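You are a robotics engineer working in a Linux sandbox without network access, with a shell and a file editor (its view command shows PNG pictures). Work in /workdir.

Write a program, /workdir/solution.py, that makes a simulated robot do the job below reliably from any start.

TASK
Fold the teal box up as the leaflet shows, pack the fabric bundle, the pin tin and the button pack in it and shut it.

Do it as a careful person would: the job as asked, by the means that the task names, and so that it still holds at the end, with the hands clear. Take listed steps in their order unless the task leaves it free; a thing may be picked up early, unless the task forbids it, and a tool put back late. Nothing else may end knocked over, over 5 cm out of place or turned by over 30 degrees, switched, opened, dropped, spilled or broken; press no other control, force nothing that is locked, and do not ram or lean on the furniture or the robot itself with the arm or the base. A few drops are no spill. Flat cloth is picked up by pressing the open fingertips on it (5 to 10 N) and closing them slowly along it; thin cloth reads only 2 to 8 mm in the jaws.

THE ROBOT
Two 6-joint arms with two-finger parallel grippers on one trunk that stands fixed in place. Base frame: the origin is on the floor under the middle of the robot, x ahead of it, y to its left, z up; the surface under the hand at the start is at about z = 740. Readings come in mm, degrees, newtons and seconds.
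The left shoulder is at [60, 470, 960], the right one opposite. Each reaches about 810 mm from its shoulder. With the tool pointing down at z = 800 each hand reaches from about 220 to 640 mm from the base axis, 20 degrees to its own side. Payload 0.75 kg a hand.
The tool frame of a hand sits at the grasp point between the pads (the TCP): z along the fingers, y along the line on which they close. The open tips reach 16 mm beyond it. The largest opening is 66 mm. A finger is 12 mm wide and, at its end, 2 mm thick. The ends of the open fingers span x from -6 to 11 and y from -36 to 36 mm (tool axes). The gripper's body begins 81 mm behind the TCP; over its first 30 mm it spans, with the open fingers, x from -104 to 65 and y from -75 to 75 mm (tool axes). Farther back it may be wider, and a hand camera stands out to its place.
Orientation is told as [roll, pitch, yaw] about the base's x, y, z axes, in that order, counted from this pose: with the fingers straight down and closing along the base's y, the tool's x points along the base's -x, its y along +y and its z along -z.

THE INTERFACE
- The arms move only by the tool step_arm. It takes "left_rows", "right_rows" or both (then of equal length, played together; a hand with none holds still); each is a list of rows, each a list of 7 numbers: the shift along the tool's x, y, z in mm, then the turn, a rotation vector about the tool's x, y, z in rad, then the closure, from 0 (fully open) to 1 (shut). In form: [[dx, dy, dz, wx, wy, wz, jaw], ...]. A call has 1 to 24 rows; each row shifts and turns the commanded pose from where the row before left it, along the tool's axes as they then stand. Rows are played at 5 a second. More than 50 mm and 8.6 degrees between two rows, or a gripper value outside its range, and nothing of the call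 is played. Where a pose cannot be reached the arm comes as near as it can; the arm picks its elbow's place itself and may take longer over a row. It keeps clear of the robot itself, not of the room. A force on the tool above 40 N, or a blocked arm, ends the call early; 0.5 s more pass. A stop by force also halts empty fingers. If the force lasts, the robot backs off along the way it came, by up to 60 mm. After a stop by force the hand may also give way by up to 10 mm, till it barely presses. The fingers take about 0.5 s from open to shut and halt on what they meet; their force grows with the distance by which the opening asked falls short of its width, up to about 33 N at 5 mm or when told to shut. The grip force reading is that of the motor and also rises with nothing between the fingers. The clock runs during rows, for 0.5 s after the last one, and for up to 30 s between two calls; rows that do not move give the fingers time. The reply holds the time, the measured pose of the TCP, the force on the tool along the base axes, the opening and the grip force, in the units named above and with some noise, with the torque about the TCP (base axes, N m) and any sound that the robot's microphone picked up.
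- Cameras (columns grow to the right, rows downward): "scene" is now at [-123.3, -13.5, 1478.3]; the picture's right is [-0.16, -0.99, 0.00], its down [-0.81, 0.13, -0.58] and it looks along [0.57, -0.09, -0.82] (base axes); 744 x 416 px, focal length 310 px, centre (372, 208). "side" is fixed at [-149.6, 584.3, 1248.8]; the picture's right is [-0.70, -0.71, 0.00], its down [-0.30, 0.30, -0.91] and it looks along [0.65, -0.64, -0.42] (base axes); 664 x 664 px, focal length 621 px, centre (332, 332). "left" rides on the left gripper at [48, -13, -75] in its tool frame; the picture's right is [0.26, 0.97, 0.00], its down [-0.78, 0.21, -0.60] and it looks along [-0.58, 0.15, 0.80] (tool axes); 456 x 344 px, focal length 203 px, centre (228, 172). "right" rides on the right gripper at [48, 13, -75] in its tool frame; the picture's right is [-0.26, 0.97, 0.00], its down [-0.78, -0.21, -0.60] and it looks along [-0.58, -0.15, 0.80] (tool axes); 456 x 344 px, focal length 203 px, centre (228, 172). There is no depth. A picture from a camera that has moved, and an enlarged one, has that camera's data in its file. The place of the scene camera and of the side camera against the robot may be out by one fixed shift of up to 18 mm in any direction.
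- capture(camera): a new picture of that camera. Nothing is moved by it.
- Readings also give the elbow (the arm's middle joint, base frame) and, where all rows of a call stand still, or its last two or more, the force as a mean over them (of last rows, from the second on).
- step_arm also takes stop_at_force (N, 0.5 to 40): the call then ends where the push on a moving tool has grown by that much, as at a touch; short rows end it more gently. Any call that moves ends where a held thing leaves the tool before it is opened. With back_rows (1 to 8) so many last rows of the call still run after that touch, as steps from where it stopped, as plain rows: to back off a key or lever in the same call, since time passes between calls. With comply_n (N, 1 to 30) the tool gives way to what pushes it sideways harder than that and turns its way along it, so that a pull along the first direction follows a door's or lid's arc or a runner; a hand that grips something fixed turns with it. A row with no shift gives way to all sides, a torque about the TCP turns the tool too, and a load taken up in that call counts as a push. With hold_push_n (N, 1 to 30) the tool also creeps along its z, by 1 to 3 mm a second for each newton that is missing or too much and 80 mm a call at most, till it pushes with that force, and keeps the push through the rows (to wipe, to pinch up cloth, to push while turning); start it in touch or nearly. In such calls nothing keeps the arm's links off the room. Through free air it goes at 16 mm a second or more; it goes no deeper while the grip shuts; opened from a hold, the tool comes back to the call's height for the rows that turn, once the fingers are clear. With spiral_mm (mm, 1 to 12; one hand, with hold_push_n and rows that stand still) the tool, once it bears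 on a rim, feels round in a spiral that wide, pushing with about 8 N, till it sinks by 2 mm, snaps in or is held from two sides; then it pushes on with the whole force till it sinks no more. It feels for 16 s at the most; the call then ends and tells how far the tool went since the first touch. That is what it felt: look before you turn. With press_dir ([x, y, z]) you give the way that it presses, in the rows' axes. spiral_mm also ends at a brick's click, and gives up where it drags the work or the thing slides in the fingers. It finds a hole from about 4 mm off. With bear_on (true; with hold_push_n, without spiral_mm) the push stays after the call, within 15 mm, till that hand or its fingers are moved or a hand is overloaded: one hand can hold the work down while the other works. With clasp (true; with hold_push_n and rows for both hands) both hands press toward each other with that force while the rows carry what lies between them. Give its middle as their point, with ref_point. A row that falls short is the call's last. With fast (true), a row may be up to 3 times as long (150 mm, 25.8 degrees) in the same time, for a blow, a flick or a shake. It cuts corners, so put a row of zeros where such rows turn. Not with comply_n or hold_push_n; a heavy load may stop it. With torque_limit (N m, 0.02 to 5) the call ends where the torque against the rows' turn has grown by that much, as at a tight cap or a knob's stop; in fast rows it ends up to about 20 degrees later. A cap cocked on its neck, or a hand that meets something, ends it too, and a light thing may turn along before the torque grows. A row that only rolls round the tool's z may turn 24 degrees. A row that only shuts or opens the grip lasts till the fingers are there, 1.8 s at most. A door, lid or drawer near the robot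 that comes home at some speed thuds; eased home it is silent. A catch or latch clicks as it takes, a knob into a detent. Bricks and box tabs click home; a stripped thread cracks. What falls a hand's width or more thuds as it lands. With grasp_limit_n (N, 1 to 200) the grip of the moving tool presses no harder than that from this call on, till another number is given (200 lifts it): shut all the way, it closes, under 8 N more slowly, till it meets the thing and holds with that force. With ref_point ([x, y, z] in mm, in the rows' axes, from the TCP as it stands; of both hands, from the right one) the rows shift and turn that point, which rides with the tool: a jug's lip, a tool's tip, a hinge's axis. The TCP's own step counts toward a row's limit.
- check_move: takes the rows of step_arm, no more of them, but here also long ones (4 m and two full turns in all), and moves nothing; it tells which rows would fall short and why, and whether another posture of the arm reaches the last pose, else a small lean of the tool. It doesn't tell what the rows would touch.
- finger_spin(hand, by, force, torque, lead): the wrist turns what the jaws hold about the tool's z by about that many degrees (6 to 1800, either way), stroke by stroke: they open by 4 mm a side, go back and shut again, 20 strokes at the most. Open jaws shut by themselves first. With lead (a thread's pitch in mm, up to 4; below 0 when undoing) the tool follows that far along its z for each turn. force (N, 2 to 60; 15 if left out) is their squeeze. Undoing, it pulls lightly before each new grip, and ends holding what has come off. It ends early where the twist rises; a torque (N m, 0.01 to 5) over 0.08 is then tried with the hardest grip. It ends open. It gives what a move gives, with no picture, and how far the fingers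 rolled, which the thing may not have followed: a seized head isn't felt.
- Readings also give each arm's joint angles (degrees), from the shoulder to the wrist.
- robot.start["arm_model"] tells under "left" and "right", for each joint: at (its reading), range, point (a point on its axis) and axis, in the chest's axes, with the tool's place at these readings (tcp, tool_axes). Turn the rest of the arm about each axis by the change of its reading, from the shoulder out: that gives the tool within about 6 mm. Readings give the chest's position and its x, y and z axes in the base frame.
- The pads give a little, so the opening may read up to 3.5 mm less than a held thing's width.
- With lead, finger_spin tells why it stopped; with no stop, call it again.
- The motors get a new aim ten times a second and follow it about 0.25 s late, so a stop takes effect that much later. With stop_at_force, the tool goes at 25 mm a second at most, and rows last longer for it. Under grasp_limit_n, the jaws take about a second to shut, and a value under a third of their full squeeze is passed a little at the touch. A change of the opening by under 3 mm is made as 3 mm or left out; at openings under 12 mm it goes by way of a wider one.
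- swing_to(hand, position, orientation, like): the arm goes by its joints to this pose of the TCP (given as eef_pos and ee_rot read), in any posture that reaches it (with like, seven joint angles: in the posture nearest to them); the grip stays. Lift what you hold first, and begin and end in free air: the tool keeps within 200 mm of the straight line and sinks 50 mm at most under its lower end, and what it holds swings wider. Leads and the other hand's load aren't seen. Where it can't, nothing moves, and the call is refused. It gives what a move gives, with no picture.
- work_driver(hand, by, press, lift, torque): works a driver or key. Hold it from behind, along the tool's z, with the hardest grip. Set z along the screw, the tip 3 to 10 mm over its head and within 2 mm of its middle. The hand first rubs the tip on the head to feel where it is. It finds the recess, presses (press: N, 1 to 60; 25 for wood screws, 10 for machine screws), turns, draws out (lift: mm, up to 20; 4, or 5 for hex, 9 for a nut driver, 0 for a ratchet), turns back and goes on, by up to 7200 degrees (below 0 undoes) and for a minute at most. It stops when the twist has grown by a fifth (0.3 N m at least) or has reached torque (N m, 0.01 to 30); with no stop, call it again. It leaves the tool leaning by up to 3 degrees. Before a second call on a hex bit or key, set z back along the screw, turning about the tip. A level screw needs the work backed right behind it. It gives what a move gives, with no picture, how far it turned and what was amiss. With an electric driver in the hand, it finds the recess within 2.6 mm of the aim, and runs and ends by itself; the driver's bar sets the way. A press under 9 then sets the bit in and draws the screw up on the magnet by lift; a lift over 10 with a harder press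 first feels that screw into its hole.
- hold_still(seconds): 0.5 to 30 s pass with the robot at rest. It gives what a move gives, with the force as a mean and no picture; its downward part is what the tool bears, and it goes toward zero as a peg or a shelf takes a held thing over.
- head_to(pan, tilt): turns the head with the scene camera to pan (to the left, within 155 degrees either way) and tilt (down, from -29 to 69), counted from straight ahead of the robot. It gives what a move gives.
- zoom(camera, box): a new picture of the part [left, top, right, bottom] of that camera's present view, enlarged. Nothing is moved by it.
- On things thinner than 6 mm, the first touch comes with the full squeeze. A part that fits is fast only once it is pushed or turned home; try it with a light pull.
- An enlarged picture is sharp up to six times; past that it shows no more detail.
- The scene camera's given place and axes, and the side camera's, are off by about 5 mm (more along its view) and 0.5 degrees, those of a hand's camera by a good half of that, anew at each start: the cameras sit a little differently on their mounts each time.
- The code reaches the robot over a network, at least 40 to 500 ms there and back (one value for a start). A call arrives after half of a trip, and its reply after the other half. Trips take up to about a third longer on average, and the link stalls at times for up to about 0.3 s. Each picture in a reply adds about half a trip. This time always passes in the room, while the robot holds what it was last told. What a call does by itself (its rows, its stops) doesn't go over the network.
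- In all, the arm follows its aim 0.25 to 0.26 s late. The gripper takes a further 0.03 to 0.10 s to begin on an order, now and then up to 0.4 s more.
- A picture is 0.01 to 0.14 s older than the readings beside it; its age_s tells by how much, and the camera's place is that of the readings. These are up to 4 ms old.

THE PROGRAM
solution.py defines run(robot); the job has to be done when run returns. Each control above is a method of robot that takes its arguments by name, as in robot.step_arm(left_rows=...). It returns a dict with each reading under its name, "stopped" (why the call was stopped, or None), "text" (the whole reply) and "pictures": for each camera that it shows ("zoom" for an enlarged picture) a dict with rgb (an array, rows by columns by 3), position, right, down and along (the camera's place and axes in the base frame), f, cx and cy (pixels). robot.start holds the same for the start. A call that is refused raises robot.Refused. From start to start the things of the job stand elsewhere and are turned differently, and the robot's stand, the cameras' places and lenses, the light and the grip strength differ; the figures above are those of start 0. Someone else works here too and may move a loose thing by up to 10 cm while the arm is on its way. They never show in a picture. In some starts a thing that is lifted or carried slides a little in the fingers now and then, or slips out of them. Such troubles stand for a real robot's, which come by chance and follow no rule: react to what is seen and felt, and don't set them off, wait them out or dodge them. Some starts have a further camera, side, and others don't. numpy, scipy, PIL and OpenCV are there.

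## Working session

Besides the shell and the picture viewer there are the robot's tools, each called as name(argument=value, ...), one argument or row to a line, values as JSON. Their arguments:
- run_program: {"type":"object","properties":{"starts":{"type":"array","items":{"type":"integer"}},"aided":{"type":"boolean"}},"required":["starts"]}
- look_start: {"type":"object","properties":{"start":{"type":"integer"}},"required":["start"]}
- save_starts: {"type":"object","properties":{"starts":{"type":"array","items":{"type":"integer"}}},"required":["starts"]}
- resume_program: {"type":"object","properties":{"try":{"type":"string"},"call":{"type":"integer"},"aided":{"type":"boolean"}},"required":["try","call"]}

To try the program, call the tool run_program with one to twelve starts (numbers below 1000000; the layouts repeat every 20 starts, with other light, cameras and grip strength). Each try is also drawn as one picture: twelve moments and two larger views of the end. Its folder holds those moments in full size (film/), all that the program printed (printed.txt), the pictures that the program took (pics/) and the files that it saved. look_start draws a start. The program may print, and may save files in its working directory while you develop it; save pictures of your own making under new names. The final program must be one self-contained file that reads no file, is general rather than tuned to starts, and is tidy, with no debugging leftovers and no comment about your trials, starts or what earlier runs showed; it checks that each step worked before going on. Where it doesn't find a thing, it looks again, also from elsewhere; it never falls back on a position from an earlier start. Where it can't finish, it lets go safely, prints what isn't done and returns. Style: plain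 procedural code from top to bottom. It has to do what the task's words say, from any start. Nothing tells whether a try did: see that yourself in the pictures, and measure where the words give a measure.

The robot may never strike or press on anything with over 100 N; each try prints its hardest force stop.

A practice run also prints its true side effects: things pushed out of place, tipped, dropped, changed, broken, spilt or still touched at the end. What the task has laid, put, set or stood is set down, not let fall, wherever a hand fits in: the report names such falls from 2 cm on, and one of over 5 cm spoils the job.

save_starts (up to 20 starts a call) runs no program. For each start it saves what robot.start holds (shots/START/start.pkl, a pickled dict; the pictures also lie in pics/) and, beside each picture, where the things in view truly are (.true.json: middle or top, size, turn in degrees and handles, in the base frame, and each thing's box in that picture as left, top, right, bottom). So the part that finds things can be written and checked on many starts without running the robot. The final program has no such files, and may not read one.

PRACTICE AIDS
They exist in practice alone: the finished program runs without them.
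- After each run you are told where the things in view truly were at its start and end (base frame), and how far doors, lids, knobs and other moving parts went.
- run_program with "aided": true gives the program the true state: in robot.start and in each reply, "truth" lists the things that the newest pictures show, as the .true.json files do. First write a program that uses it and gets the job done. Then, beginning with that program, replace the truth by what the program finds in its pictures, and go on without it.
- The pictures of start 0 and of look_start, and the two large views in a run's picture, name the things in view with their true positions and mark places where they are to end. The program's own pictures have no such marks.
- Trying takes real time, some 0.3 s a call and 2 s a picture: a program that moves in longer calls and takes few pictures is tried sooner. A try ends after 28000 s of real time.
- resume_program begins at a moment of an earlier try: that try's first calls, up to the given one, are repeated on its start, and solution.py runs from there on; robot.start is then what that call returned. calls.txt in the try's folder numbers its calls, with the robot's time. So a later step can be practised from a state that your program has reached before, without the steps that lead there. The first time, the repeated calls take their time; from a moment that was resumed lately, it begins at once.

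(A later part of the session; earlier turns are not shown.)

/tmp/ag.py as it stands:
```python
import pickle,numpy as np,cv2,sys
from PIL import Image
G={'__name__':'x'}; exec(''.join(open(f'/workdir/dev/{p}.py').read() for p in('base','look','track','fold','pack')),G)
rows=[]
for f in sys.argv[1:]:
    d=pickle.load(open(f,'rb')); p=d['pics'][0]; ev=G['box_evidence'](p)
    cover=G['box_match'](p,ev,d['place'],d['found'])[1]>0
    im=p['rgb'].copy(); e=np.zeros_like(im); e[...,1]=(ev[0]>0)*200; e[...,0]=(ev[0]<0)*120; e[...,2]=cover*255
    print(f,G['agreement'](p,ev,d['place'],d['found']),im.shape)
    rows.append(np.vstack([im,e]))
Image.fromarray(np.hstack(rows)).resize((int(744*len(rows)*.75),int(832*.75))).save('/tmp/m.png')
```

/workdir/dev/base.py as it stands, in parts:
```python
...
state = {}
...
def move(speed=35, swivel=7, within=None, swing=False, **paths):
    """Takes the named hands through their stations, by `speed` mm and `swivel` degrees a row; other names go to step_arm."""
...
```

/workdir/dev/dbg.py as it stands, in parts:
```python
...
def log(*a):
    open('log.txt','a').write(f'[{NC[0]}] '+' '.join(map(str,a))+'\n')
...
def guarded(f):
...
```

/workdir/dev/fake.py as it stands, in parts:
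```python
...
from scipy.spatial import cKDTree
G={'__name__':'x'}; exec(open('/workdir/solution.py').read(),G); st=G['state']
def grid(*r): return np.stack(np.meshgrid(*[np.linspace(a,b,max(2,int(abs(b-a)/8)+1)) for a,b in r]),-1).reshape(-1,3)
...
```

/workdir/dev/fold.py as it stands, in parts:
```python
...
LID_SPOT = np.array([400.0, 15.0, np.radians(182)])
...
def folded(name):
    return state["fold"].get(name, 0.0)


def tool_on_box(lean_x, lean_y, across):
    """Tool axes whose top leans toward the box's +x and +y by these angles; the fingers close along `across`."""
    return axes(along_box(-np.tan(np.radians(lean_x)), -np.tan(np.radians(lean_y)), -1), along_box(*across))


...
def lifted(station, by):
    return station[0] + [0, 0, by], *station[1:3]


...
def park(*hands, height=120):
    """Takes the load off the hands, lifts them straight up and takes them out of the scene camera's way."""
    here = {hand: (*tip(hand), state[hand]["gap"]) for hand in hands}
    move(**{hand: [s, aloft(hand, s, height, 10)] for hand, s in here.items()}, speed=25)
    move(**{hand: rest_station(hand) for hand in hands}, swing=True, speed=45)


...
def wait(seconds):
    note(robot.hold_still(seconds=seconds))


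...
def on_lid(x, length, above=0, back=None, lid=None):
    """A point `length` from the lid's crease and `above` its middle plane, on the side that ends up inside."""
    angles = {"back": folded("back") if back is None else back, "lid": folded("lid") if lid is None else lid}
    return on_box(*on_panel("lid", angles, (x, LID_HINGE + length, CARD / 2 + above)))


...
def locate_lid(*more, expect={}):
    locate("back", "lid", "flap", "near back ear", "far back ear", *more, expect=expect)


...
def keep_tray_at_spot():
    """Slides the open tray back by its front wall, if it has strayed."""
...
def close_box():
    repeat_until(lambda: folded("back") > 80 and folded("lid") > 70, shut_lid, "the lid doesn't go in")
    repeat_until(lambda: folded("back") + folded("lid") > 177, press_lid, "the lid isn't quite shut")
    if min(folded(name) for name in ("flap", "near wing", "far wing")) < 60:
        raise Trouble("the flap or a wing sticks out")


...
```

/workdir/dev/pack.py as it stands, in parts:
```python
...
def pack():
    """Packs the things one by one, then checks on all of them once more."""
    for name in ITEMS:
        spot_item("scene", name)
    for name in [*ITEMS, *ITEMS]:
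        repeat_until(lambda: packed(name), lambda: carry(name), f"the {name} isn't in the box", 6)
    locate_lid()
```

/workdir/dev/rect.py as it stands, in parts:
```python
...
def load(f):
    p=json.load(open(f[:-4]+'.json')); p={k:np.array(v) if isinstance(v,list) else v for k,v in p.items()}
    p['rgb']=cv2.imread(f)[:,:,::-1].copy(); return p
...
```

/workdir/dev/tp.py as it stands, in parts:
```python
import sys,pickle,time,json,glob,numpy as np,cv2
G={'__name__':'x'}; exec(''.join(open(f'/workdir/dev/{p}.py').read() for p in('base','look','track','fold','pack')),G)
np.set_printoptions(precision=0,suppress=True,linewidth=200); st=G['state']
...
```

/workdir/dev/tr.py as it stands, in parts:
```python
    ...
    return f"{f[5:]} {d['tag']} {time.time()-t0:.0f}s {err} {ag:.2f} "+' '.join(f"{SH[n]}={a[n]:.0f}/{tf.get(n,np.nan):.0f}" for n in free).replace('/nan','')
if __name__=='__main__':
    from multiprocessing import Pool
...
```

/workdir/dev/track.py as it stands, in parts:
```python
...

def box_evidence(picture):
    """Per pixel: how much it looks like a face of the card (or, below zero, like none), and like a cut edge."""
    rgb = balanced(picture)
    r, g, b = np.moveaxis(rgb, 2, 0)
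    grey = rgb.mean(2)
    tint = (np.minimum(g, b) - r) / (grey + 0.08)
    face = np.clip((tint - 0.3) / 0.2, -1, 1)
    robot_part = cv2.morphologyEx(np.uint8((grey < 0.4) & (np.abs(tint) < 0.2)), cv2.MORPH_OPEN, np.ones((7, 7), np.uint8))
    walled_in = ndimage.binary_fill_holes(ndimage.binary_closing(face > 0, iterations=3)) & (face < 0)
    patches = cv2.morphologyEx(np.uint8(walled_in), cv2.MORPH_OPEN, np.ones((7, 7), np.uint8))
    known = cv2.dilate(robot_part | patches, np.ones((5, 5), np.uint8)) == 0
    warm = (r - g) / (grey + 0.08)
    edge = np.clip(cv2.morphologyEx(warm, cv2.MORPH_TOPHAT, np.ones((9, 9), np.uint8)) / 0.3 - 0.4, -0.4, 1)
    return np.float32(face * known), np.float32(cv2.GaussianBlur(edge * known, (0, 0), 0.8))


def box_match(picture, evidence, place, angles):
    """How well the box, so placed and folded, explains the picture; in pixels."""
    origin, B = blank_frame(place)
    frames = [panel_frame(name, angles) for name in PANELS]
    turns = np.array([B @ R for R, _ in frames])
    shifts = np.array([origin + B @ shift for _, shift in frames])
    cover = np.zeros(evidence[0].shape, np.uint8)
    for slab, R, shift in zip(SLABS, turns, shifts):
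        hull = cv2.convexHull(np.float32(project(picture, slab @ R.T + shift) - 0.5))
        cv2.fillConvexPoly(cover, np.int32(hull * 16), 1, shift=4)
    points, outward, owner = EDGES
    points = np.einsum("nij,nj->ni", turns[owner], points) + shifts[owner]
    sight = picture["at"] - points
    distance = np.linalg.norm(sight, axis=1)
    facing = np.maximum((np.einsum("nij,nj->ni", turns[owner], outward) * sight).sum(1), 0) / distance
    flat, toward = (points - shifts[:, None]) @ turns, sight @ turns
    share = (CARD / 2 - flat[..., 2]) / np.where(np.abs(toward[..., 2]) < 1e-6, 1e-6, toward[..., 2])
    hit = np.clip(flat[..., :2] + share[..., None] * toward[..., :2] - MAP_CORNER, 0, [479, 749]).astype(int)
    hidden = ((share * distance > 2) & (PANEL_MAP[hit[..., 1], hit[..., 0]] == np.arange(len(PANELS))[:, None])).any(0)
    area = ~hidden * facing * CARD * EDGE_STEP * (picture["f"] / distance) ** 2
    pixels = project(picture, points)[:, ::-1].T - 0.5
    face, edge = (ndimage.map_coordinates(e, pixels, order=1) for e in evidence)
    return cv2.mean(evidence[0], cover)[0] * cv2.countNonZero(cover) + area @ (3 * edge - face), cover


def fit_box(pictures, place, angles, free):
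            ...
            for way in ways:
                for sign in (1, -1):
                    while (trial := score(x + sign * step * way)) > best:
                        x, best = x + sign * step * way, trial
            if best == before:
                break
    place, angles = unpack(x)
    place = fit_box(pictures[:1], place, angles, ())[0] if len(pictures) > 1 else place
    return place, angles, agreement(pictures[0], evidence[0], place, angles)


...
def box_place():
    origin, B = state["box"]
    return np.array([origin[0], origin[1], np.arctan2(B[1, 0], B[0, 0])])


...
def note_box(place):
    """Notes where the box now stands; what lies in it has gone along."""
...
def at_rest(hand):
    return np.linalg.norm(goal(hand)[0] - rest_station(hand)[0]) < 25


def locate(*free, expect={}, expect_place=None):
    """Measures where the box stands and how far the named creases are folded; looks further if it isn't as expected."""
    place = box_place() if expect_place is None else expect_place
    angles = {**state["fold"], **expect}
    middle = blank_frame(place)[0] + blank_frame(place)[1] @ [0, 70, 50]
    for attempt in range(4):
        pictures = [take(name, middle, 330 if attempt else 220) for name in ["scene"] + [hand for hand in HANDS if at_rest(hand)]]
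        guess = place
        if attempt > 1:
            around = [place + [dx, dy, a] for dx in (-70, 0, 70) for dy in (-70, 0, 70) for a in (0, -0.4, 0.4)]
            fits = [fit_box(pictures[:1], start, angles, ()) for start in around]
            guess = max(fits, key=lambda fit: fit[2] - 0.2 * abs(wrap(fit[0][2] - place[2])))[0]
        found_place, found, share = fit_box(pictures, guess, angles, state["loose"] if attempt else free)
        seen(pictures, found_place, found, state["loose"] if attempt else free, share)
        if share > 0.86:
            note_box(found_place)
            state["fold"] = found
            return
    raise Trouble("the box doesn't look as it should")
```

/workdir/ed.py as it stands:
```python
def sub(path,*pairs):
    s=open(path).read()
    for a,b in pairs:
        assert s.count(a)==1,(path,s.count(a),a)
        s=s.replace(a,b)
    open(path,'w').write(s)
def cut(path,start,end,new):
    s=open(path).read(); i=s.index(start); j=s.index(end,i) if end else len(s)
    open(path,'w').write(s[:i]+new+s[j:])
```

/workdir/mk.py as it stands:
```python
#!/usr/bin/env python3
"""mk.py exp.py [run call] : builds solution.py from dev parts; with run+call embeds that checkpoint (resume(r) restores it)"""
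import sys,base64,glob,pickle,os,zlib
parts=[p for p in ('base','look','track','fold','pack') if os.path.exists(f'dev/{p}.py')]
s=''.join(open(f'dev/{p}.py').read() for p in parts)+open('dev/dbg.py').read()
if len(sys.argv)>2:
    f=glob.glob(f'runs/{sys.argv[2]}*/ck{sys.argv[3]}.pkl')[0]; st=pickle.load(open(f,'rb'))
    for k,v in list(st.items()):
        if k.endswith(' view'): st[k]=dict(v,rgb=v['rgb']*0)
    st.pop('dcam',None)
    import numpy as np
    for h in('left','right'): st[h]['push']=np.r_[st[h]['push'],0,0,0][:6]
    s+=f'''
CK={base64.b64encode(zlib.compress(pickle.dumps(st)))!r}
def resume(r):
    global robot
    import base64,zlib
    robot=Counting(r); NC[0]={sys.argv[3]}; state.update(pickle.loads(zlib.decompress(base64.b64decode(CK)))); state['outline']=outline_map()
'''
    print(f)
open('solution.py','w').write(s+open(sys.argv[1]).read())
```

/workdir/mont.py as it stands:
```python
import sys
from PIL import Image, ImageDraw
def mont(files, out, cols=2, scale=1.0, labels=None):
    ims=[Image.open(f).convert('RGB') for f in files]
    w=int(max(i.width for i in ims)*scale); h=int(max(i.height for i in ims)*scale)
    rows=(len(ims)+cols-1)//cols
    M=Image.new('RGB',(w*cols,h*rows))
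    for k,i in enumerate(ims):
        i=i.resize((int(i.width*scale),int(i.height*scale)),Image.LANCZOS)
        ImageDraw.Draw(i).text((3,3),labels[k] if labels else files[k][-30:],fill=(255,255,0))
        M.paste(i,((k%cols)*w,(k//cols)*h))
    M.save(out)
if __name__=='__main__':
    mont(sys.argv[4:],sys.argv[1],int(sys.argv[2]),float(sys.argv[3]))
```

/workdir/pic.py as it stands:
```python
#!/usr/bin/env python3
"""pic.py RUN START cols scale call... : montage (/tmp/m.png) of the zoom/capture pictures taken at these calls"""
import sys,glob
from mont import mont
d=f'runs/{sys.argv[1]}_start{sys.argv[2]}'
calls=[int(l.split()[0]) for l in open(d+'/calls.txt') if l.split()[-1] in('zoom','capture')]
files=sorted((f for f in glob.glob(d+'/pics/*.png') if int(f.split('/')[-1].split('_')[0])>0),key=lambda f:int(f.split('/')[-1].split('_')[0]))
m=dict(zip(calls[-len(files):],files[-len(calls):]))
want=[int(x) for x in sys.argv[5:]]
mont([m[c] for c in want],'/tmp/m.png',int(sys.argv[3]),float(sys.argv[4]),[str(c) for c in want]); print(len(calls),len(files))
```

View /tmp/m.png

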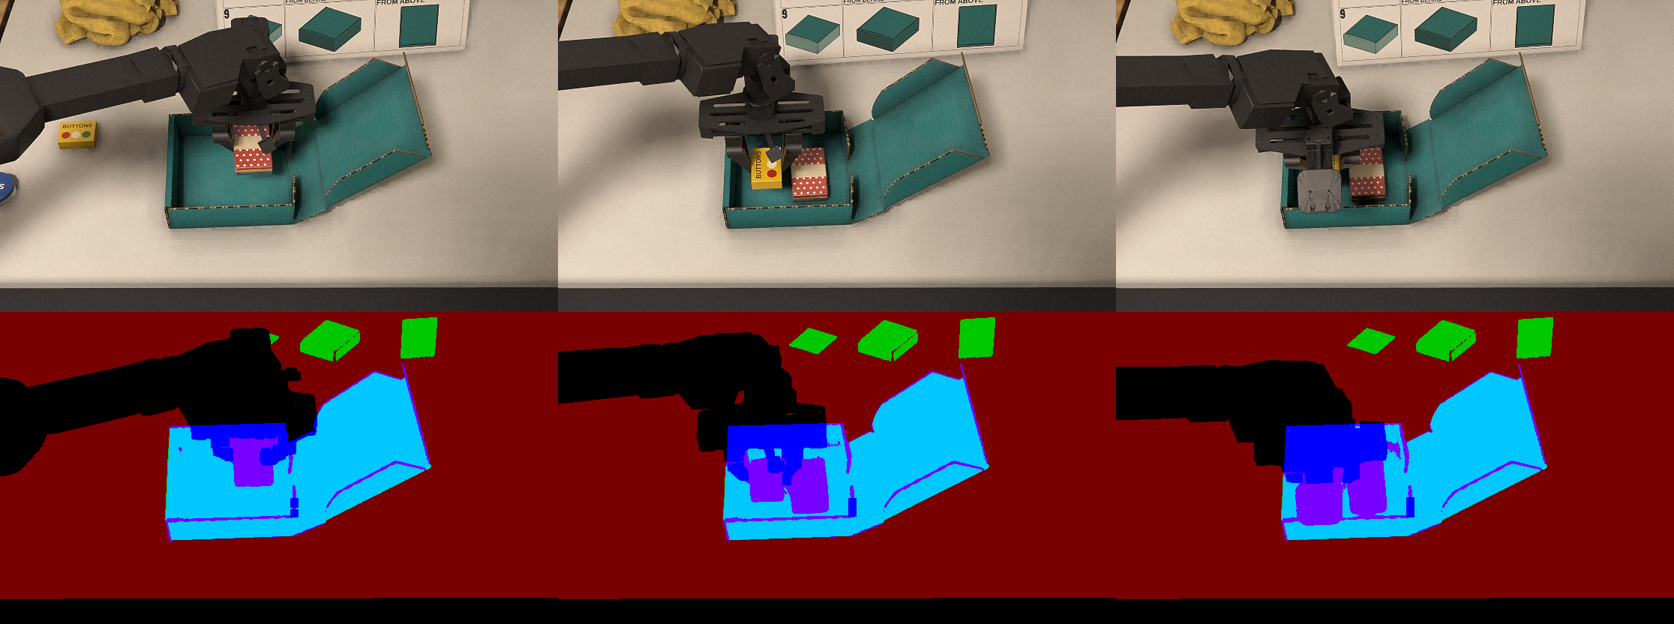

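```bash
cd /workdir && python3 - <<'E'
from ed import *
sub('dev/track.py',('''    walled_in = ndimage.binary_fill_holes(ndimage.binary_closing(face > 0, iterations=3)) & (face < 0)
''','''    around = (face > 0) | (robot_part > 0) if state["items"] else face > 0
    walled_in = ndimage.binary_fill_holes(ndimage.binary_closing(around, iterations=3)) & (face < 0)
'''))
E
cat > /tmp/ag2.py <<'E'
import pickle,numpy as np,cv2,sys,glob,time
from multiprocessing import Pool
np.set_printoptions(precision=1,suppress=True)
G={'__name__':'x'}; exec(''.join(open(f'/workdir/dev/{p}.py').read() for p in('base','look','track','fold','pack')),G)
st=G['state']; st['items']={'a':np.zeros(3)}
def ag(f):
    d=pickle.load(open(f,'rb'))
    if d['tag']!='carry': return None
    p=d['pics'][0]; ev=G['box_evidence'](p)
    return f,G['agreement'](p,ev,d['place'],d['found'])
def moved(a):
    f,k=a; d=pickle.load(open(f,'rb')); rng=np.random.default_rng(k); an=rng.uniform(0,6.3); r=rng.uniform(30,100)
    off=np.r_[r*np.cos(an),r*np.sin(an),rng.uniform(-.2,.2)]
    st.update(box=G['blank_frame'](d['place']+off),fold=d['prior'][1],loose=[n for n in G['CREASES'] if n not in G['LATCHED']]); log=[]
    pics=iter(d['pics']*9)
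    G.update(take=lambda *a:next(pics),at_rest=lambda h:h=='right',seen=lambda p,pl,fo,fr,sh:log.append(f'{sh:.2f}'))
    t=time.time()
    try: G['locate']()
    except Exception as e: log.append(repr(e))
    return f"{off[:2]} {log} err {(G['box_place']()-d['place'])[:2]} {np.degrees(G['wrap'](G['box_place']()[2]-d['place'][2])):.1f} {time.time()-t:.0f}s"
if __name__=='__main__':
    with Pool(8) as P:
        r=[x for x in P.map(ag,glob.glob('runs/065_*/loc*.pkl')) if x]
        r.sort(key=lambda x:x[1]); print(len(r),[(f[9:],round(a,2)) for f,a in r[:8]],r[len(r)//2][1])
        fs=[f for f,_ in r[::len(r)//16]]
        print(*P.map(moved,[(f,k) for k,f in enumerate(fs)]),sep='\n')
E
nproc; OMP_NUM_THREADS=1 python3 /tmp/ag2.py
```

```text
2
207 [('start44/loc664.pkl', np.float64(0.75)), ('start44/loc666.pkl', np.float64(0.75)), ('start44/loc668.pkl', np.float64(0.75)), ('start65/loc729.pkl', np.float64(0.76)), ('start65/loc727.pkl', np.float64(0.76)), ('start65/loc731.pkl', np.float64(0.76)), ('start65/loc634.pkl', np.float64(0.77)), ('start65/loc774.pkl', np.float64(0.77))] 0.9150874189998778
[-31.5 -37.4] ['0.75', '0.75', '0.75', '0.75', 'Trouble("the box doesn\'t look as it should")'] err [-31.5 -37.4] -10.5 41s
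[-96.2  -8. ] ['0.77', '0.78', '0.78', '0.78', 'Trouble("the box doesn\'t look as it should")'] err [-96.2  -8. ] -8.2 41s
[-3.9 50.7] ['0.85', '0.83', '0.85', '0.85', 'Trouble("the box doesn\'t look as it should")'] err [-3.9 50.7] 7.2 41s
[40.  23.9] ['0.91'] err [-0.5 -0.1] 0.3 3s
[ 62.  -22.1] ['0.90'] err [-0.2 -0.1] 0.1 2s
[ 30.4 -81. ] ['0.91'] err [ 0. -0.] -0.0 3s
[-52.4 -13.3] ['0.91'] err [-0.1 -0.3] -0.0 3s
[-64.9 -66.3] ['0.91'] err [-0.3  0.2] 0.1 3s
[-46.6  87.5] ['0.91'] err [-0.2  0.5] 0.2 2s
[ 34.9 -35.9] ['0.91'] err [0.2 0.1] -0.0 2s
[ 43.  -11.5] ['0.92'] err [ 0.3 -0.5] -0.1 3s
[44.8 47. ] ['0.92'] err [-0.1  0.5] 0.1 3s
[-0.9 96.3] ['0.92'] err [-0.1  0.3] 0.3 3s
[ 60.3 -66.6] ['0.92'] err [ 0.  -0.1] 0.1 3s
[ 27.6 -47.9] ['0.93'] err [-0.1  0.1] 0.0 2s
[-29.7 -81.9] ['0.93'] err [0.4 0.1] 0.0 3s
[-54.7 -25.1] ['0.93'] err [ 0.1 -0.1] 0.1 3s
[ 23.7 -33.8] ['0.94'] err [0.4 0.2] -0.1 2s
```

```bash
cd /workdir && sed -i "s/^rows=\[\]/rows=[]; G['state']['items']={'a':1}/" /tmp/ag.py && python3 /tmp/ag.py runs/065_start44/loc664.pkl runs/065_start65/loc634.pkl runs/065_start44/loc526.pkl
```

```text
runs/065_start44/loc664.pkl 0.7477902180318209 (416, 744, 3)
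runs/065_start65/loc634.pkl 0.7716086136747048 (416, 744, 3)
runs/065_start44/loc526.pkl 0.9259419311276165 (416, 744, 3)
```

View /tmp/m.png

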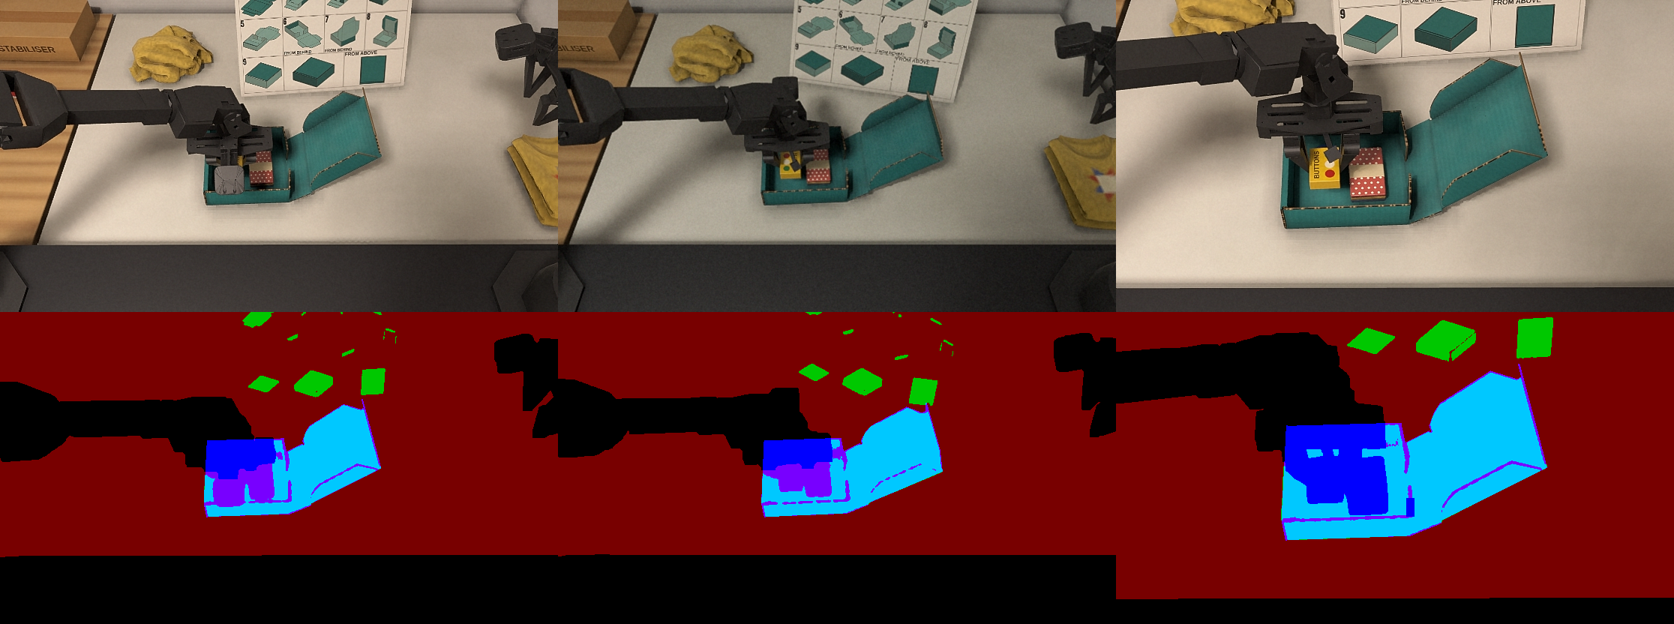

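```bash
cd /workdir && python3 - <<'E'
from ed import *
sub('dev/track.py',('''        if share > 0.86:
''','''        if share > (0.7 if state["items"] and not at_rest("left") else 0.86):
'''))
E
cat > dev/g8.py <<'E'
def job():
    global LID_SPOT, pick_up
    state['packing']=1
    keep=LID_SPOT; LID_SPOT=np.array([345,-25,np.radians(172)]); keep_tray_at_spot(); LID_SPOT=keep
    real=pick_up
    def fooled(name):
        a,l,r,t,r2=real(name); d=np.array([45.,-30,0]) if name=='button pack' else np.array([-50.,20,0])
        note_box(box_place()+d); return a,l,r,t+d,r2
    pick_up=fooled
    pack(); state['packing']=0
    R=tool_on_box(0,10,(1,0,0))
    def low(b,l,ln=40): return on_lid(0,ln,0,b,l),R,0
    move(right=lifted(low(folded('back'),folded('lid')),150),swing=True); move(right=[low(folded('back'),folded('lid')),low(0,8)],speed=8); wait(6)
    move(right=lifted(low(0,8),200),speed=15); park('right'); locate_lid()
    close_box()
def run(r):
    resume(r); guarded(job); print(''.join(re.sub(r' (RS|LS|RBE|LBE|FW|WT|IW|RFE|LFE)=[\d/na]+','',l)[:150].strip()+'\n' for l in open('log.txt') if not re.search('scene |left (fab|pin|but)',l)))
E
ls runs/065_start44/ck4[5-7]*.pkl; grep -n "\[4[5-7][0-9]\]" runs/065_start44/log.txt | cut -c1-120; cat dev/dbg.py | grep -n "def resume"
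```

```text
runs/065_start44/ck453.pkl
runs/065_start44/ck471.pkl
58:[453] carry: at [394  26] y182 err [-0.5 -0.5  0.2] t0 ag 0.88  ; WT=86 IW=93
59:[457]   set: [('fab', [394, -4, 752], 0), ('pin', [370, 362, 749], 0), ('but', [470, 261, 749], 0)] tip [394.  -5. 74
60:[465]   scene fabric bundle: 0.88 [395  -4] 3 0.88 [395  -4] 3 true [394, -3, 752] 3 t0
61:[468]   scene pin tin: 0.97 [369 362] 39 true [370, 362, 749] 84 t0
62:[471] locate_lid: at [394  26] y182 err [ 0.5 -0.5  0.2] t0 ag 0.93 BW=37/nan L=7/7 LF=67/67 RBE=85/nan LBE=85/nan ; 
63:[472]   left pin tin: 0.97 [369 361] 8 true [370, 362, 749] 84 t0
64:[479]   left pin tin: 0.97 [370 361] 6 true [370, 362, 749] 84 t0
```

```bash
cd /workdir && python3 mk.py dev/g8.py 065_start44 471
```

```text
runs/065_start44/ck471.pkl
```

resume_program(
  try="065_start44",
  call=471,
  aided=true,
)

```text
start 44: the program ran to its end; ended at 1329 s after 261 calls; force stops 0; side effects: none; picture: runs/066_start44/film.png
truly, at the start (base frame, mm): teal box middle [463.0, -91.0, 741.0], turned -167.0 degrees; fabric bundle middle [265.0, 226.0, 749.0], turned -151.0 degrees; teal box inside top [463.0, -93.0, 743.0], turned -167.0 degrees; pin tin middle [370.0, 362.0, 749.0], turned -96.0 degrees; button pack middle [470.0, 261.0, 749.0], turned -87.0 degrees; teal box right side middle [359.0, -116.0, 741.0], turned to -0.0 degrees (shut 90.0, open 0.0); teal box right front ear middle [333.0, -6.0, 741.0], turned to -0.0 degrees (shut 90.0, open 0.0); teal box front wall middle [437.0, 18.0, 741.0], turned to -0.0 degrees (shut 90.0, open 0.0); teal box wall top middle [430.0, 46.0, 741.0], turned to -0.0 degrees (shut 90.0, open 0.0); teal box right back ear middle [384.0, -225.0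, 741.0], turned to 0.0 degrees (shut 90.0, open 0.0); teal box inner wall middle [424.0, 74.0, 741.0], turned to -0.0 degrees (shut 90.0, open 0.0); teal box back wall middle [489.0, -201.0, 741.0], turned to -0.0 degrees (shut 90.0, open 0.0); teal box left side middle [567.0, -67.0, 741.0], turned to -0.0 degrees (shut 90.0, open 0.0); teal box left front ear middle [541.0, 43.0, 741.0], turned to -0.0 degrees (shut 90.0, open 0.0); teal box right lid wing middle [420.0, -330.0, 741.0], turned to 0.0 degrees (shut 90.0, open 0.0); teal box left back ear middle [593.0, -175.0, 741.0], turned to 0.0 degrees (shut 90.0, open 0.0)
truly, at the end (base frame, mm): teal box middle [401.0, 22.0, 741.0], turned -176.0 degrees; fabric bundle middle [402.0, -10.0, 752.0], turned 4.0 degrees; teal box inside top [402.0, 20.0, 743.0], turned -176.0 degrees; pin tin middle [426.0, 51.0, 752.0], turned -151.0 degrees; button pack middle [364.0, 49.0, 752.0], turned 6.0 degrees; teal box lid flap middle [421.0, -282.0, 776.0], turned to 73.1 degrees (shut 90.0, open 0.0); folded yellow t-shirt middle [368.0, -653.0, 771.0], turned -89.0 degrees; folded yellow t-shirt middle [366.0, -650.0, 750.0], turned -91.0 degrees; teal box right lid wing middle [338.0, -203.0, 769.0], turned to 87.4 degrees (shut 90.0, open 0.0); teal box wall top middle [396.0, 105.0, 793.0], turned to 84.8 degrees (shut 90.0, open 0.0); teal box lid middle [415.0, -197.0, 749.0], turned to 3.9 degrees (shut 90.0, open 0.0); teal box front wall middle [396.0, 109.0, 767.0], turned to 89.5 degrees (shut 90.0, open 0.0); teal box left lid wing middle [491.0, -194.0, 769.0], turned to 92.0 degrees (shut 90.0, open 0.0); teal box inner wall middle [396.0, 102.0, 768.0], turned to 94.3 degrees (shut 90.0, open 0.0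); teal box right front ear middle [344.0, 102.0, 767.0], turned to 89.6 degrees (shut 90.0, open 0.0); teal box left front ear middle [449.0, 109.0, 768.0], turned to 89.6 degrees (shut 90.0, open 0.0)
truly, parts that move: teal box right side turns from 90 (shut) to 0 (open) degrees: -0 at the start, -0 to 141 on the way, 89 at the end; teal box right front ear turns from 90 (shut) to 0 (open) degrees: -0 at the start, -13.4 to 142.3 on the way, 89.6 at the end; teal box front wall turns from 90 (shut) to 0 (open) degrees: -0 at the start, -0 to 90.6 on the way, 89.5 at the end; teal box wall top turns from 90 (shut) to 0 (open) degrees: -0 at the start, -0.2 to 96.4 on the way, 84.8 at the end; teal box right back ear turns from 90 (shut) to 0 (open) degrees: 0 at the start, -13.4 to 143.9 on the way, 83.6 at the end; teal box inner wall turns from 90 (shut) to 0 (open) degrees: -0 at the start, -0 to 107.6 on the way, 94.3 at the end; teal box back wall turns from 90 (shut) to 0 (open) degrees: -0 at the start, -2.1 to 89.4 on the way, 0.7 at the end; teal box left side turns from 90 (shut) to 0 (open) degrees: -0 at the start, -0 to 135.5 on the way, 89 at the end
w=63.
[665] shut_lid: at [402  16] y183 err [-0.  -0.5  0.2] t0 ag 0.91 BW=6/nan L=-5/4 ; LF=71
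[675]   behind: box [402, 19, 741] y-177 t0 L=3 LF=95 RW=87 LW=92 | l p=[ -1 -91  45] e=[-1  0  1] F=[-5  4 -7] w=0.0 | r p=[  0 197  65] e=[0 1 1] F=
[677]   risen: box [402, 21, 741] y-177 t0 L=4 RW=87 LW=92 | l p=[ -3 -92  45] e=[-3 -2  1] F=[-5  4 -7] w=0.0 | r p=[  0 122  76] e=[ 0 -1 -1] F=[8 4
[679]   cradled: box [402, 21, 741] y-177 t0 L=4 | l p=[ -3 -92  45] e=[-3 -2  1] F=[-6  3 -6] w=0.0 | r p=[ 3 63 55] e=[ 3 -2 -3] F=[ 0  1 -7] w=64.1
[686]   at flap: box [402, 20, 741] y-177 t0 L=4 | l p=[  1 -64 135] e=[ 1 -2 -1] F=[ 6 -7 -1] w=38.0 | r p=[ 2 63 55] e=[ 2 -3 -2] F=[-1  0 -5] w=64.
[688]   flap in: box [402, 20, 741] y-177 t0 L=4 | l p=[  8 -40 113] e=[8 7 0] F=[  8 -10  -1] w=38.0 | r p=[ 5 57 56] e=[ 5 -8 -1] F=[-1  1 -5] w=64.
[690]   lowered: box [402, 20, 741] y-177 t0 L=4 | l p=[  3 -53  75] e=[3 7 5] F=[-7  9 -2] w=38.0 | r p=[ 5 57 56] e=[ 5 -8 -1] F=[ 1  0 -5] w=64.1
[692]   pressed: box [402, 20, 741] y-177 t0 L=4 | l p=[  1 -77  42] e=[ 1 -4 -6] F=[-2  3  4] w=60.0 | r p=[ 2 60 56] e=[ 2 -5 -1] F=[ 2  0 -6] w=64.
[698] shut_lid: at [402  20] y183 err [-0.  -0.5  0.2] t0 ag 0.92 BW=3/nan L=1/4 ; LF=72
[710]   behind: box [402, 22, 741] y-177 t0 L=3 LF=98 RW=87 LW=92 | l p=[ -1 -91  47] e=[-1  0  3] F=[-1  0 -6] w=0.0 | r p=[  0 195  63] e=[ 0  0 -1]
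[712]   risen: box [401, 22, 741] y-176 t0 L=4 RW=87 LW=92 | l p=[ -2 -91  46] e=[-2 -1  2] F=[-1  0 -6] w=0.0 | r p=[  0 123  76] e=[ 0  0 -2] F=[7 3
[714]   cradled: box [401, 22, 741] y-176 t0 L=4 | l p=[ -2 -91  46] e=[-2 -1  2] F=[-1  0 -6] w=0.0 | r p=[ 3 64 52] e=[ 3 -2 -6] F=[-1  1 -6] w=64.1
[719]   at flap: box [401, 22, 741] y-176 t0 L=4 | l p=[ -1 -62 137] e=[-1  0  0] F=[-9  9 -2] w=37.4 | r p=[ 2 64 52] e=[ 2 -2 -5] F=[ 2  0 -6] w=64.
[721]   flap in: box [401, 22, 741] y-176 t0 L=4 | l p=[  8 -39 112] e=[ 8  7 -1] F=[  8 -10   0] w=37.4 | r p=[ 6 58 54] e=[ 6 -7 -3] F=[ 1  2 -6] w=
[723]   lowered: box [401, 22, 741] y-176 t0 L=4 | l p=[  4 -51  75] e=[4 8 5] F=[-7  8 -3] w=37.4 | r p=[ 6 58 54] e=[ 6 -7 -3] F=[ 1  1 -5] w=64.1
[725]   pressed: box [401, 22, 741] y-176 t0 L=4 | l p=[  1 -77  42] e=[ 1 -4 -6] F=[-1  3  4] w=59.4 | r p=[ 3 62 54] e=[ 3 -3 -3] F=[ 2  1 -5] w=64.
[731] shut_lid: at [401  21] y184 err [ 0.2 -1.   0.4] t0 ag 0.92 BW=5/nan L=-5/4 ; LF=73
[731] FAILED Trouble("the lid doesn't go in")
[732]   failed: box [401, 22, 741] y-176 t0 L=4 LF=73 RW=87 LW=92 |
```

```bash
cd /workdir && grep -v "scene \|left fab\|left pin\|left but" runs/066_start44/log.txt | sed -E 's/ (RS|LS|RBE|LBE|FW|WT|IW|RFE|LFE)=[0-9/na]+//g' | cut -c1-140 | head -24
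```

```text
[490] locate_lid: at [347 -25] y173 err [0.6 0.  0.6] t0 ag 0.93 BW=34/37 L=10/7 LF=65/67 ;
[524] locate_lid: at [402  15] y182 err [0.  0.  0.2] t0 ag 0.93 BW=37/nan L=6/7 LF=68/67 ;
[528] locate_lid: at [402  15] y182 err [0.  0.  0.2] t0 ag 0.93 BW=36/nan L=7/7 LF=67/67 ;
[541]   gripped a0 l0 r-14: [('fab', [401, -14, 752], 0), ('pin', [370, 362, 749], 0), ('but', [470, 261, 749], 0)] tip [372. 360. 745.] | l
[547] carry: at [402  15] y182 err [0.1 0.  0.2] t0 ag 0.93  ;
[557]   set: [('fab', [401, -14, 752], 0), ('pin', [426, 45, 752], 0), ('but', [470, 261, 749], 0)] tip [425.  42. 748.] | l p=[-24 -27   8]
[572] locate_lid: at [402  15] y182 err [0.1 0.  0.2] t0 ag 0.93 BW=37/nan L=6/nan LF=67/67 ;
[585]   gripped a0 l0 r-61: [('fab', [401, -14, 752], 0), ('pin', [426, 45, 752], 0), ('but', [470, 261, 749], 0)] tip [470. 258. 744.] | l 
[593] carry: at [402  15] y182 err [-0.   0.   0.2] t0 ag 0.93  ;
[605]   set: [('fab', [401, -14, 752], 0), ('pin', [426, 45, 752], 0), ('but', [365, 44, 752], 0)] tip [366.  44. 747.] | l p=[ 35 -30   7] 
[625] locate_lid: at [402  15] y182 err [-0.  -1.   0.2] t0 ag 0.93 BW=37/nan L=6/7 LF=67/67 ;
[635] locate_lid: at [402  15] y182 err [-0.   0.   0.2] t0 ag 0.93 BW=-1/nan L=5/4 LF=66/67 ;
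[642]   behind: box [402, 17, 741] y-178 t0 L=3 LF=97 RW=87 LW=92 | l p=[  0 -90  45] e=[0 0 1] F=[ 7 -6  4] w=0.0 | r p=[  2 197  63] e=[ 2
[644]   risen: box [402, 18, 741] y-177 t0 L=4 RW=87 LW=92 | l p=[ -1 -91  44] e=[-1  0  0] F=[ 6 -6  4] w=0.0 | r p=[  2 123  76] e=[ 2  0 
[646]   cradled: box [402, 17, 741] y-177 t0 L=4 | l p=[ -1 -91  44] e=[-1  0  0] F=[ 7 -6  4] w=0.0 | r p=[ 3 63 54] e=[ 3 -2 -4] F=[-1  0 
[653]   at flap: box [402, 17, 741] y-177 t0 L=4 | l p=[  0 -63 147] e=[0 1 1] F=[ 6 -7  0] w=38.0 | r p=[ 2 64 54] e=[ 2 -1 -3] F=[ 1  1 -6
[655]   flap in: box [402, 17, 741] y-177 t0 L=4 | l p=[  7 -39 115] e=[7 8 2] F=[  9 -10   0] w=38.0 | r p=[ 4 59 56] e=[ 4 -6 -1] F=[ 0  1
[657]   lowered: box [402, 17, 741] y-177 t0 L=4 | l p=[  5 -51  74] e=[5 8 4] F=[-7  9 -2] w=38.0 | r p=[ 4 59 56] e=[ 4 -6 -1] F=[ 1  1 -4
[659]   pressed: box [402, 17, 741] y-177 t0 L=4 | l p=[  0 -76  44] e=[ 0 -3 -4] F=[-3  3  3] w=60.0 | r p=[ 2 61 56] e=[ 2 -4 -1] F=[ 1  0
[665] shut_lid: at [402  16] y183 err [-0.  -0.5  0.2] t0 ag 0.91 BW=6/nan L=-5/4 ; LF=71
[675]   behind: box [402, 19, 741] y-177 t0 L=3 LF=95 RW=87 LW=92 | l p=[ -1 -91  45] e=[-1  0  1] F=[-5  4 -7] w=0.0 | r p=[  0 197  65] e=
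[677]   risen: box [402, 21, 741] y-177 t0 L=4 RW=87 LW=92 | l p=[ -3 -92  45] e=[-3 -2  1] F=[-5  4 -7] w=0.0 | r p=[  0 122  76] e=[ 0 -1 
[679]   cradled: box [402, 21, 741] y-177 t0 L=4 | l p=[ -3 -92  45] e=[-3 -2  1] F=[-6  3 -6] w=0.0 | r p=[ 3 63 55] e=[ 3 -2 -3] F=[ 0  1 
[686]   at flap: box [402, 20, 741] y-177 t0 L=4 | l p=[  1 -64 135] e=[ 1 -2 -1] F=[ 6 -7 -1] w=38.0 | r p=[ 2 63 55] e=[ 2 -3 -2] F=[-1  0
```

```bash
cd /workdir && grep -h -E "behind:|risen:|cradled:" runs/060_start{22,23,25,28}/log.txt runs/065_start40/log.txt | sed -E 's/ (RS|LS|RBE|LBE|FW|WT|IW|RFE|LFE|RW|LW)=[0-9/na]+//g; s/\| l p=[^|]*//' | cut -c1-140; grep -h -E "tilted:|down:|hooked:" runs/065_start{40,44,61}/log.txt | sed -E 's/ (RS|LS|RBE|LBE|FW|WT|IW|RFE|LFE|RW|LW)=[0-9/na]+//g' | cut -c1-170; for s in 40 44 60 61 62 63 64 65 66 68; do grep -h "locate_lid" runs/065_start$s/log.txt | grep -oE "BW=[0-9/na-]+ L=[0-9/na-]+" | head -9 | sed 's/BW=//; s/ L=/,/' | tr '\n' ' '; echo; done
```

```text
[547]   behind: box [396, 23, 741] y-177 t0 BW=32 L=14 LF=68 | r p=[  0 193  63] e=[ 0 -2 -2] F=[6 2 4] w=14.0
[549]   risen: box [396, 25, 741] y-177 t0 BW=69 L=19 | r p=[  1 119  76] e=[ 1  0 -1] F=[8 6 6] w=63.7
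[551]   cradled: box [398, 27, 741] y-176 t0 BW=90 L=60 LF=68 | r p=[-2 66 57] e=[-2  0  0] F=[ 0  3 -5] w=63.3
[539]   behind: box [400, 22, 741] y-178 t0 BW=36 L=6 LF=67 | r p=[  0 193  66] e=[0 0 0] F=[8 2 5] w=13.6
[541]   risen: box [400, 23, 741] y-178 t0 BW=70 L=9 | r p=[  0 127  75] e=[ 0  1 -2] F=[8 5 4] w=64.4
[543]   cradled: box [400, 23, 741] y-178 t0 BW=90 L=60 LF=67 | r p=[-2 65 57] e=[-2  0  0] F=[ 0  4 -3] w=64.4
[571]   behind: box [397, 23, 741] y-177 t0 BW=38 LF=69 | r p=[  1 195  60] e=[ 1 -2 -1] F=[7 3 6] w=14.1
[573]   risen: box [397, 23, 742] y-177 t0 BW=74 L=2 | r p=[  1 130  75] e=[ 1 -1 -1] F=[ 4  3 -5] w=64.0
[575]   cradled: box [398, 24, 741] y-177 t0 BW=90 L=60 LF=69 | r p=[-2 64 59] e=[-2 -1  1] F=[ 2  4 -5] w=64.0
[555]   behind: box [397, 23, 741] y-177 t0 BW=29 L=17 LF=68 | r p=[  1 193  64] e=[ 1 -2  1] F=[9 3 6] w=14.0
[557]   risen: box [397, 24, 741] y-177 t0 BW=68 L=22 | r p=[  1 119  75] e=[ 1  0 -3] F=[8 5 5] w=63.6
[559]   cradled: box [398, 25, 741] y-177 t0 BW=90 L=59 LF=68 | r p=[-3 65 60] e=[-3 -1  3] F=[ 2  5 -4] w=63.6
[536]   behind: box [395, 25, 741] y-174 t0 BW=36 L=12 LF=67 | r p=[ -1 192  69] e=[-1  0  1] F=[-5 -1 -8] w=14.1
[538]   risen: box [395, 28, 741] y-174 t0 BW=71 L=17 | r p=[  1 118  77] e=[ 1 -1 -1] F=[7 5 5] w=63.5
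[540]   cradled: box [397, 28, 741] y-173 t0 BW=90 L=58 LF=67 | r p=[-2 63 60] e=[-2 -2  3] F=[ 0  4 -4] w=63.5
[280]   tilted: box [397, 21, 770] y-178 t18 BW=-2 | l p=[  0 -88  14] e=[ 0  0 -1] F=[-10   9  -5] w=8.4
[284]   down: box [398, 20, 744] y-177 t1 L=14 LF=2 | l p=[ -1 -88  12] e=[-1 -4 -2] F=[  6 -10  13] w=8.4 | r p=[  1 293  72] e=[ 1 -2  0] F=[-10  -1  -8] w=59.9
[287]   hooked: box [398, 19, 744] y-177 t1 L=31 LF=2 | l p=[ -1 -87  12] e=[-1 -4 -2] F=[  5 -10  12] w=8.4 | r p=[  0 217 159] e=[0 1 0] F=[ 0  2 -6] w=59.9
[294]   tilted: box [399, 21, 767] y-178 t17 BW=-2 | l p=[  0 -88  14] e=[ 0  0 -1] F=[-9 10 -6] w=8.4
[298]   down: box [401, 19, 745] y-178 t2 L=14 LF=2 | l p=[ -1 -87  13] e=[-1 -3 -1] F=[  7 -10  12] w=8.7 | r p=[  2 292  73] e=[ 2 -3  0] F=[-7  0 -8] w=58.9
[301]   hooked: box [401, 19, 744] y-178 t2 L=21 LF=2 | l p=[ -1 -86  13] e=[-1 -3 -1] F=[ 5 -9 12] w=8.4 | r p=[  0 215 159] e=[ 0 -1 -1] F=[-1  1 -8] w=58.9
[306]   tilted: box [402, 18, 767] y-178 t17 BW=-2 | l p=[ -2 -87  18] e=[-2  1  3] F=[ 2 -2 11] w=8.5
[310]   down: box [402, 14, 745] y-178 t3 L=14 LF=2 | l p=[ -3 -83  17] e=[-3  1  3] F=[ 5 -7 16] w=8.5 | r p=[ -1 292  72] e=[-1 -3  0] F=[-9  0 -7] w=59.8
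[313]   hooked: box [402, 14, 745] y-178 t2 L=13 LF=2 | l p=[ -2 -83  17] e=[-2  1  3] F=[ 4 -8 16] w=8.5 | r p=[ -1 216 160] e=[-1  0  1] F=[ 0  2 -6] w=59.8
[333]   tilted: box [400, 19, 768] y-178 t17 BW=16 | l p=[  0 -87  15] e=[0 1 1] F=[-10   9   0] w=8.5
[337]   down: box [401, 18, 741] y-178 t0 L=4 | l p=[ -1 -86  14] e=[-1 -3  0] F=[  7 -10  15] w=8.5 | r p=[ -2 293  72] e=[-2 -2  0] F=[-7  0 -8] w=59.9
[340]   hooked: box [401, 18, 742] y-178 t0 L=11 | l p=[ -1 -86  14] e=[-1 -3  0] F=[  6 -10  14] w=8.5 | r p=[ -2 216 161] e=[-2  0  2] F=[ 0  2 -6] w=59.8
9/nan,12/12 40/38,11/12 39/37,7/9 39/38,7/12 41/34,-4/9 41/38,8/13 32/36,17/12 32/nan,17/12 32/nan,17/12 
13/nan,8/7 38/38,11/7 42/39,5/6 41/39,6/7 42/39,3/5 42/40,4/8 36/37,8/7 37/nan,7/7 37/nan,7/nan 
7/nan,15/13 39/38,13/14 40/37,7/10 39/38,9/14 42/34,6/11 37/38,12/14 31/34,19/14 32/nan,17/14 32/nan,16/14 
16/nan,-2/-1 19/nan,0/-0 34/37,5/-0 37/39,0/-3 38/39,-2/-0 38/39,-4/-3 37/39,2/-0 34/37,3/-0 34/nan,2/-0 
10/nan,12/11 41/38,10/12 43/38,4/9 41/38,7/12 38/38,10/8 43/38,6/12 36/36,12/12 35/nan,14/12 35/nan,14/12 
13/nan,8/5 37/38,8/5 40/38,4/2 39/39,4/5 38/39,7/3 38/39,7/5 35/38,9/5 36/nan,7/5 36/nan,7/nan 
10/nan,11/11 42/39,10/12 42/38,6/8 42/39,6/11 35/37,14/9 36/39,12/12 31/36,16/11 31/nan,16/11 31/nan,16/nan 
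14/nan,0/-1 19/nan,-1/-1 35/37,2/-0 38/39,-3/-3 43/39,-5/-0 41/39,-4/-3 43/39,-5/-0 40/37,-4/-0 39/nan,-2/-0 
10/nan,13/12 42/39,10/13 42/38,5/10 37/39,11/12 39/36,0/9 36/38,13/12 31/34,16/13 30/nan,17/12 30/nan,17/nan 
14/nan,7/6 36/38,9/6 40/39,2/4 40/39,4/6 38/36,6/5 39/40,5/6 36/37,7/6 35/nan,8/6 35/nan,8/6 
```

```bash
cd /workdir && sed -n 20,42p dev/look.py; cat > /tmp/refit.py <<'E'
import pickle,numpy as np,cv2,sys,glob,json
from PIL import Image
np.set_printoptions(precision=1,suppress=True)
G={'__name__':'x'}; exec(''.join(open(f'/workdir/dev/{p}.py').read() for p in('base','look','track','fold','pack')),G)
st=G['state']; ck=pickle.load(open('runs/065_start44/ck471.pkl','rb')); st.update(ck); st['items']={}
d='runs/064_start44'
calls=[int(l.split()[0]) for l in open(d+'/calls.txt') if l.split()[-1] in('zoom','capture')]
files=sorted((f for f in glob.glob(d+'/pics/*.png') if int(f.split('/')[-1].split('_')[0])>0),key=lambda f:int(f.split('/')[-1].split('_')[0]))
m=dict(zip(calls[-len(files):],files[-len(calls):]))
print(open(m[299][:-4]+'.json').read()[:600])
E
python3 /tmp/refit.py
```

```text
            corners = (np.array(shape) * [side, 1] - MAP_CORNER) * MAP_SCALE
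            cv2.fillPoly(inside, [np.round(corners * 16).astype(np.int32)], value, shift=4)
    return (cv2.distanceTransform(1 - inside, cv2.DIST_L2, 5) - cv2.distanceTransform(inside, cv2.DIST_L2, 5)) / MAP_SCALE


def off_outline(xy):
    grid = (xy - MAP_CORNER) * MAP_SCALE
    return ndimage.map_coordinates(state["outline"], [grid[..., 1], grid[..., 0]], order=1, mode="nearest")


def camera_pose(name, picture, q=None):
    """Place and axes (right, down, along) of a picture's camera, corrected by the calibration."""
    at = np.array(picture["position"], float)
    A = Rotation.from_matrix(np.array([picture["right"], picture["down"], picture["along"]], float).T).as_matrix()
    if name == "scene":
        return at + state["scene"][:3], A @ turn(state["scene"][3:])
    q = state[name]["q"] if q is None else q
    _, _, told, T = chain(name, q)
    p, R = tip_pose(name, q)
    mount = state[name]["mount"]
    return p + R @ (T.T @ (at - told) + mount[:3] - TIP), R @ turn(mount[3:]) @ T.T @ A


{"position": [-121.6, 0.1, 1479.5], "right": [0.002, -1.0, -0.0001], "down": [-0.808, -0.0016, -0.5891], "along": [0.5891, 0.0012, -0.808], "f": 816.6, "cx": 324.5, "cy": 230.4, "age_s": 0.051}
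```

```bash
cd /workdir && cat >> /tmp/refit.py <<'E'
def pic(c):
    p=json.load(open(m[c][:-4]+'.json')); p['rgb']=np.array(Image.open(m[c]).convert('RGB')); p['at'],p['axes']=G['camera_pose']('scene',p); return p
place=G['LID_SPOT'].copy(); ang=dict(G['LATCHED'],**{'near back ear':84,'far back ear':84}); ims=[]
for c,ex in((277,{'back':8,'lid':18}),(299,{'back':38,'lid':15}),(312,{'near wing':72}),(324,{'near wing':92}),(341,{}),(347,{}),(369,{'far wing':70}),(384,{'far wing':92})):
    ang.update(ex); p=pic(c)
    place,ang,sh=G['fit_box']([p],place,ang,['back','lid','flap','near wing','far wing'])
    print(c,place[:2],np.degrees(place[2]).round(),{k:int(ang[k]) for k in['back','lid','flap','near wing','far wing']},round(sh,2))
E
python3 /tmp/refit.py | tail -8; python3 pic.py 064 44 3 1.0 299 324 341 300 325 342
```

```text
277 [400.7  19. ] 182.0 {'back': 7, 'lid': 16, 'flap': -4, 'near wing': 2, 'far wing': 0} 0.96
299 [399.9  24. ] 184.0 {'back': 36, 'lid': 14, 'flap': 1, 'near wing': -1, 'far wing': -1} 0.94
312 [399.9  24.5] 183.0 {'back': 36, 'lid': 10, 'flap': 0, 'near wing': 75, 'far wing': 0} 0.94
324 [398.9  27. ] 184.0 {'back': 35, 'lid': 14, 'flap': 3, 'near wing': 91, 'far wing': 0} 0.94
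341 [392.3  19. ] 174.0 {'back': 36, 'lid': 16, 'flap': -1, 'near wing': 89, 'far wing': 7} 0.94
347 [391.9  19. ] 174.0 {'back': 36, 'lid': 17, 'flap': -1, 'near wing': 90, 'far wing': 7} 0.95
369 [386.4  18. ] 169.0 {'back': 45, 'lid': -2, 'flap': -4, 'near wing': 83, 'far wing': 76} 0.91
384 [388.8  22. ] 171.0 {'back': 36, 'lid': 8, 'flap': -5, 'near wing': 85, 'far wing': 94} 0.92
145 145
```

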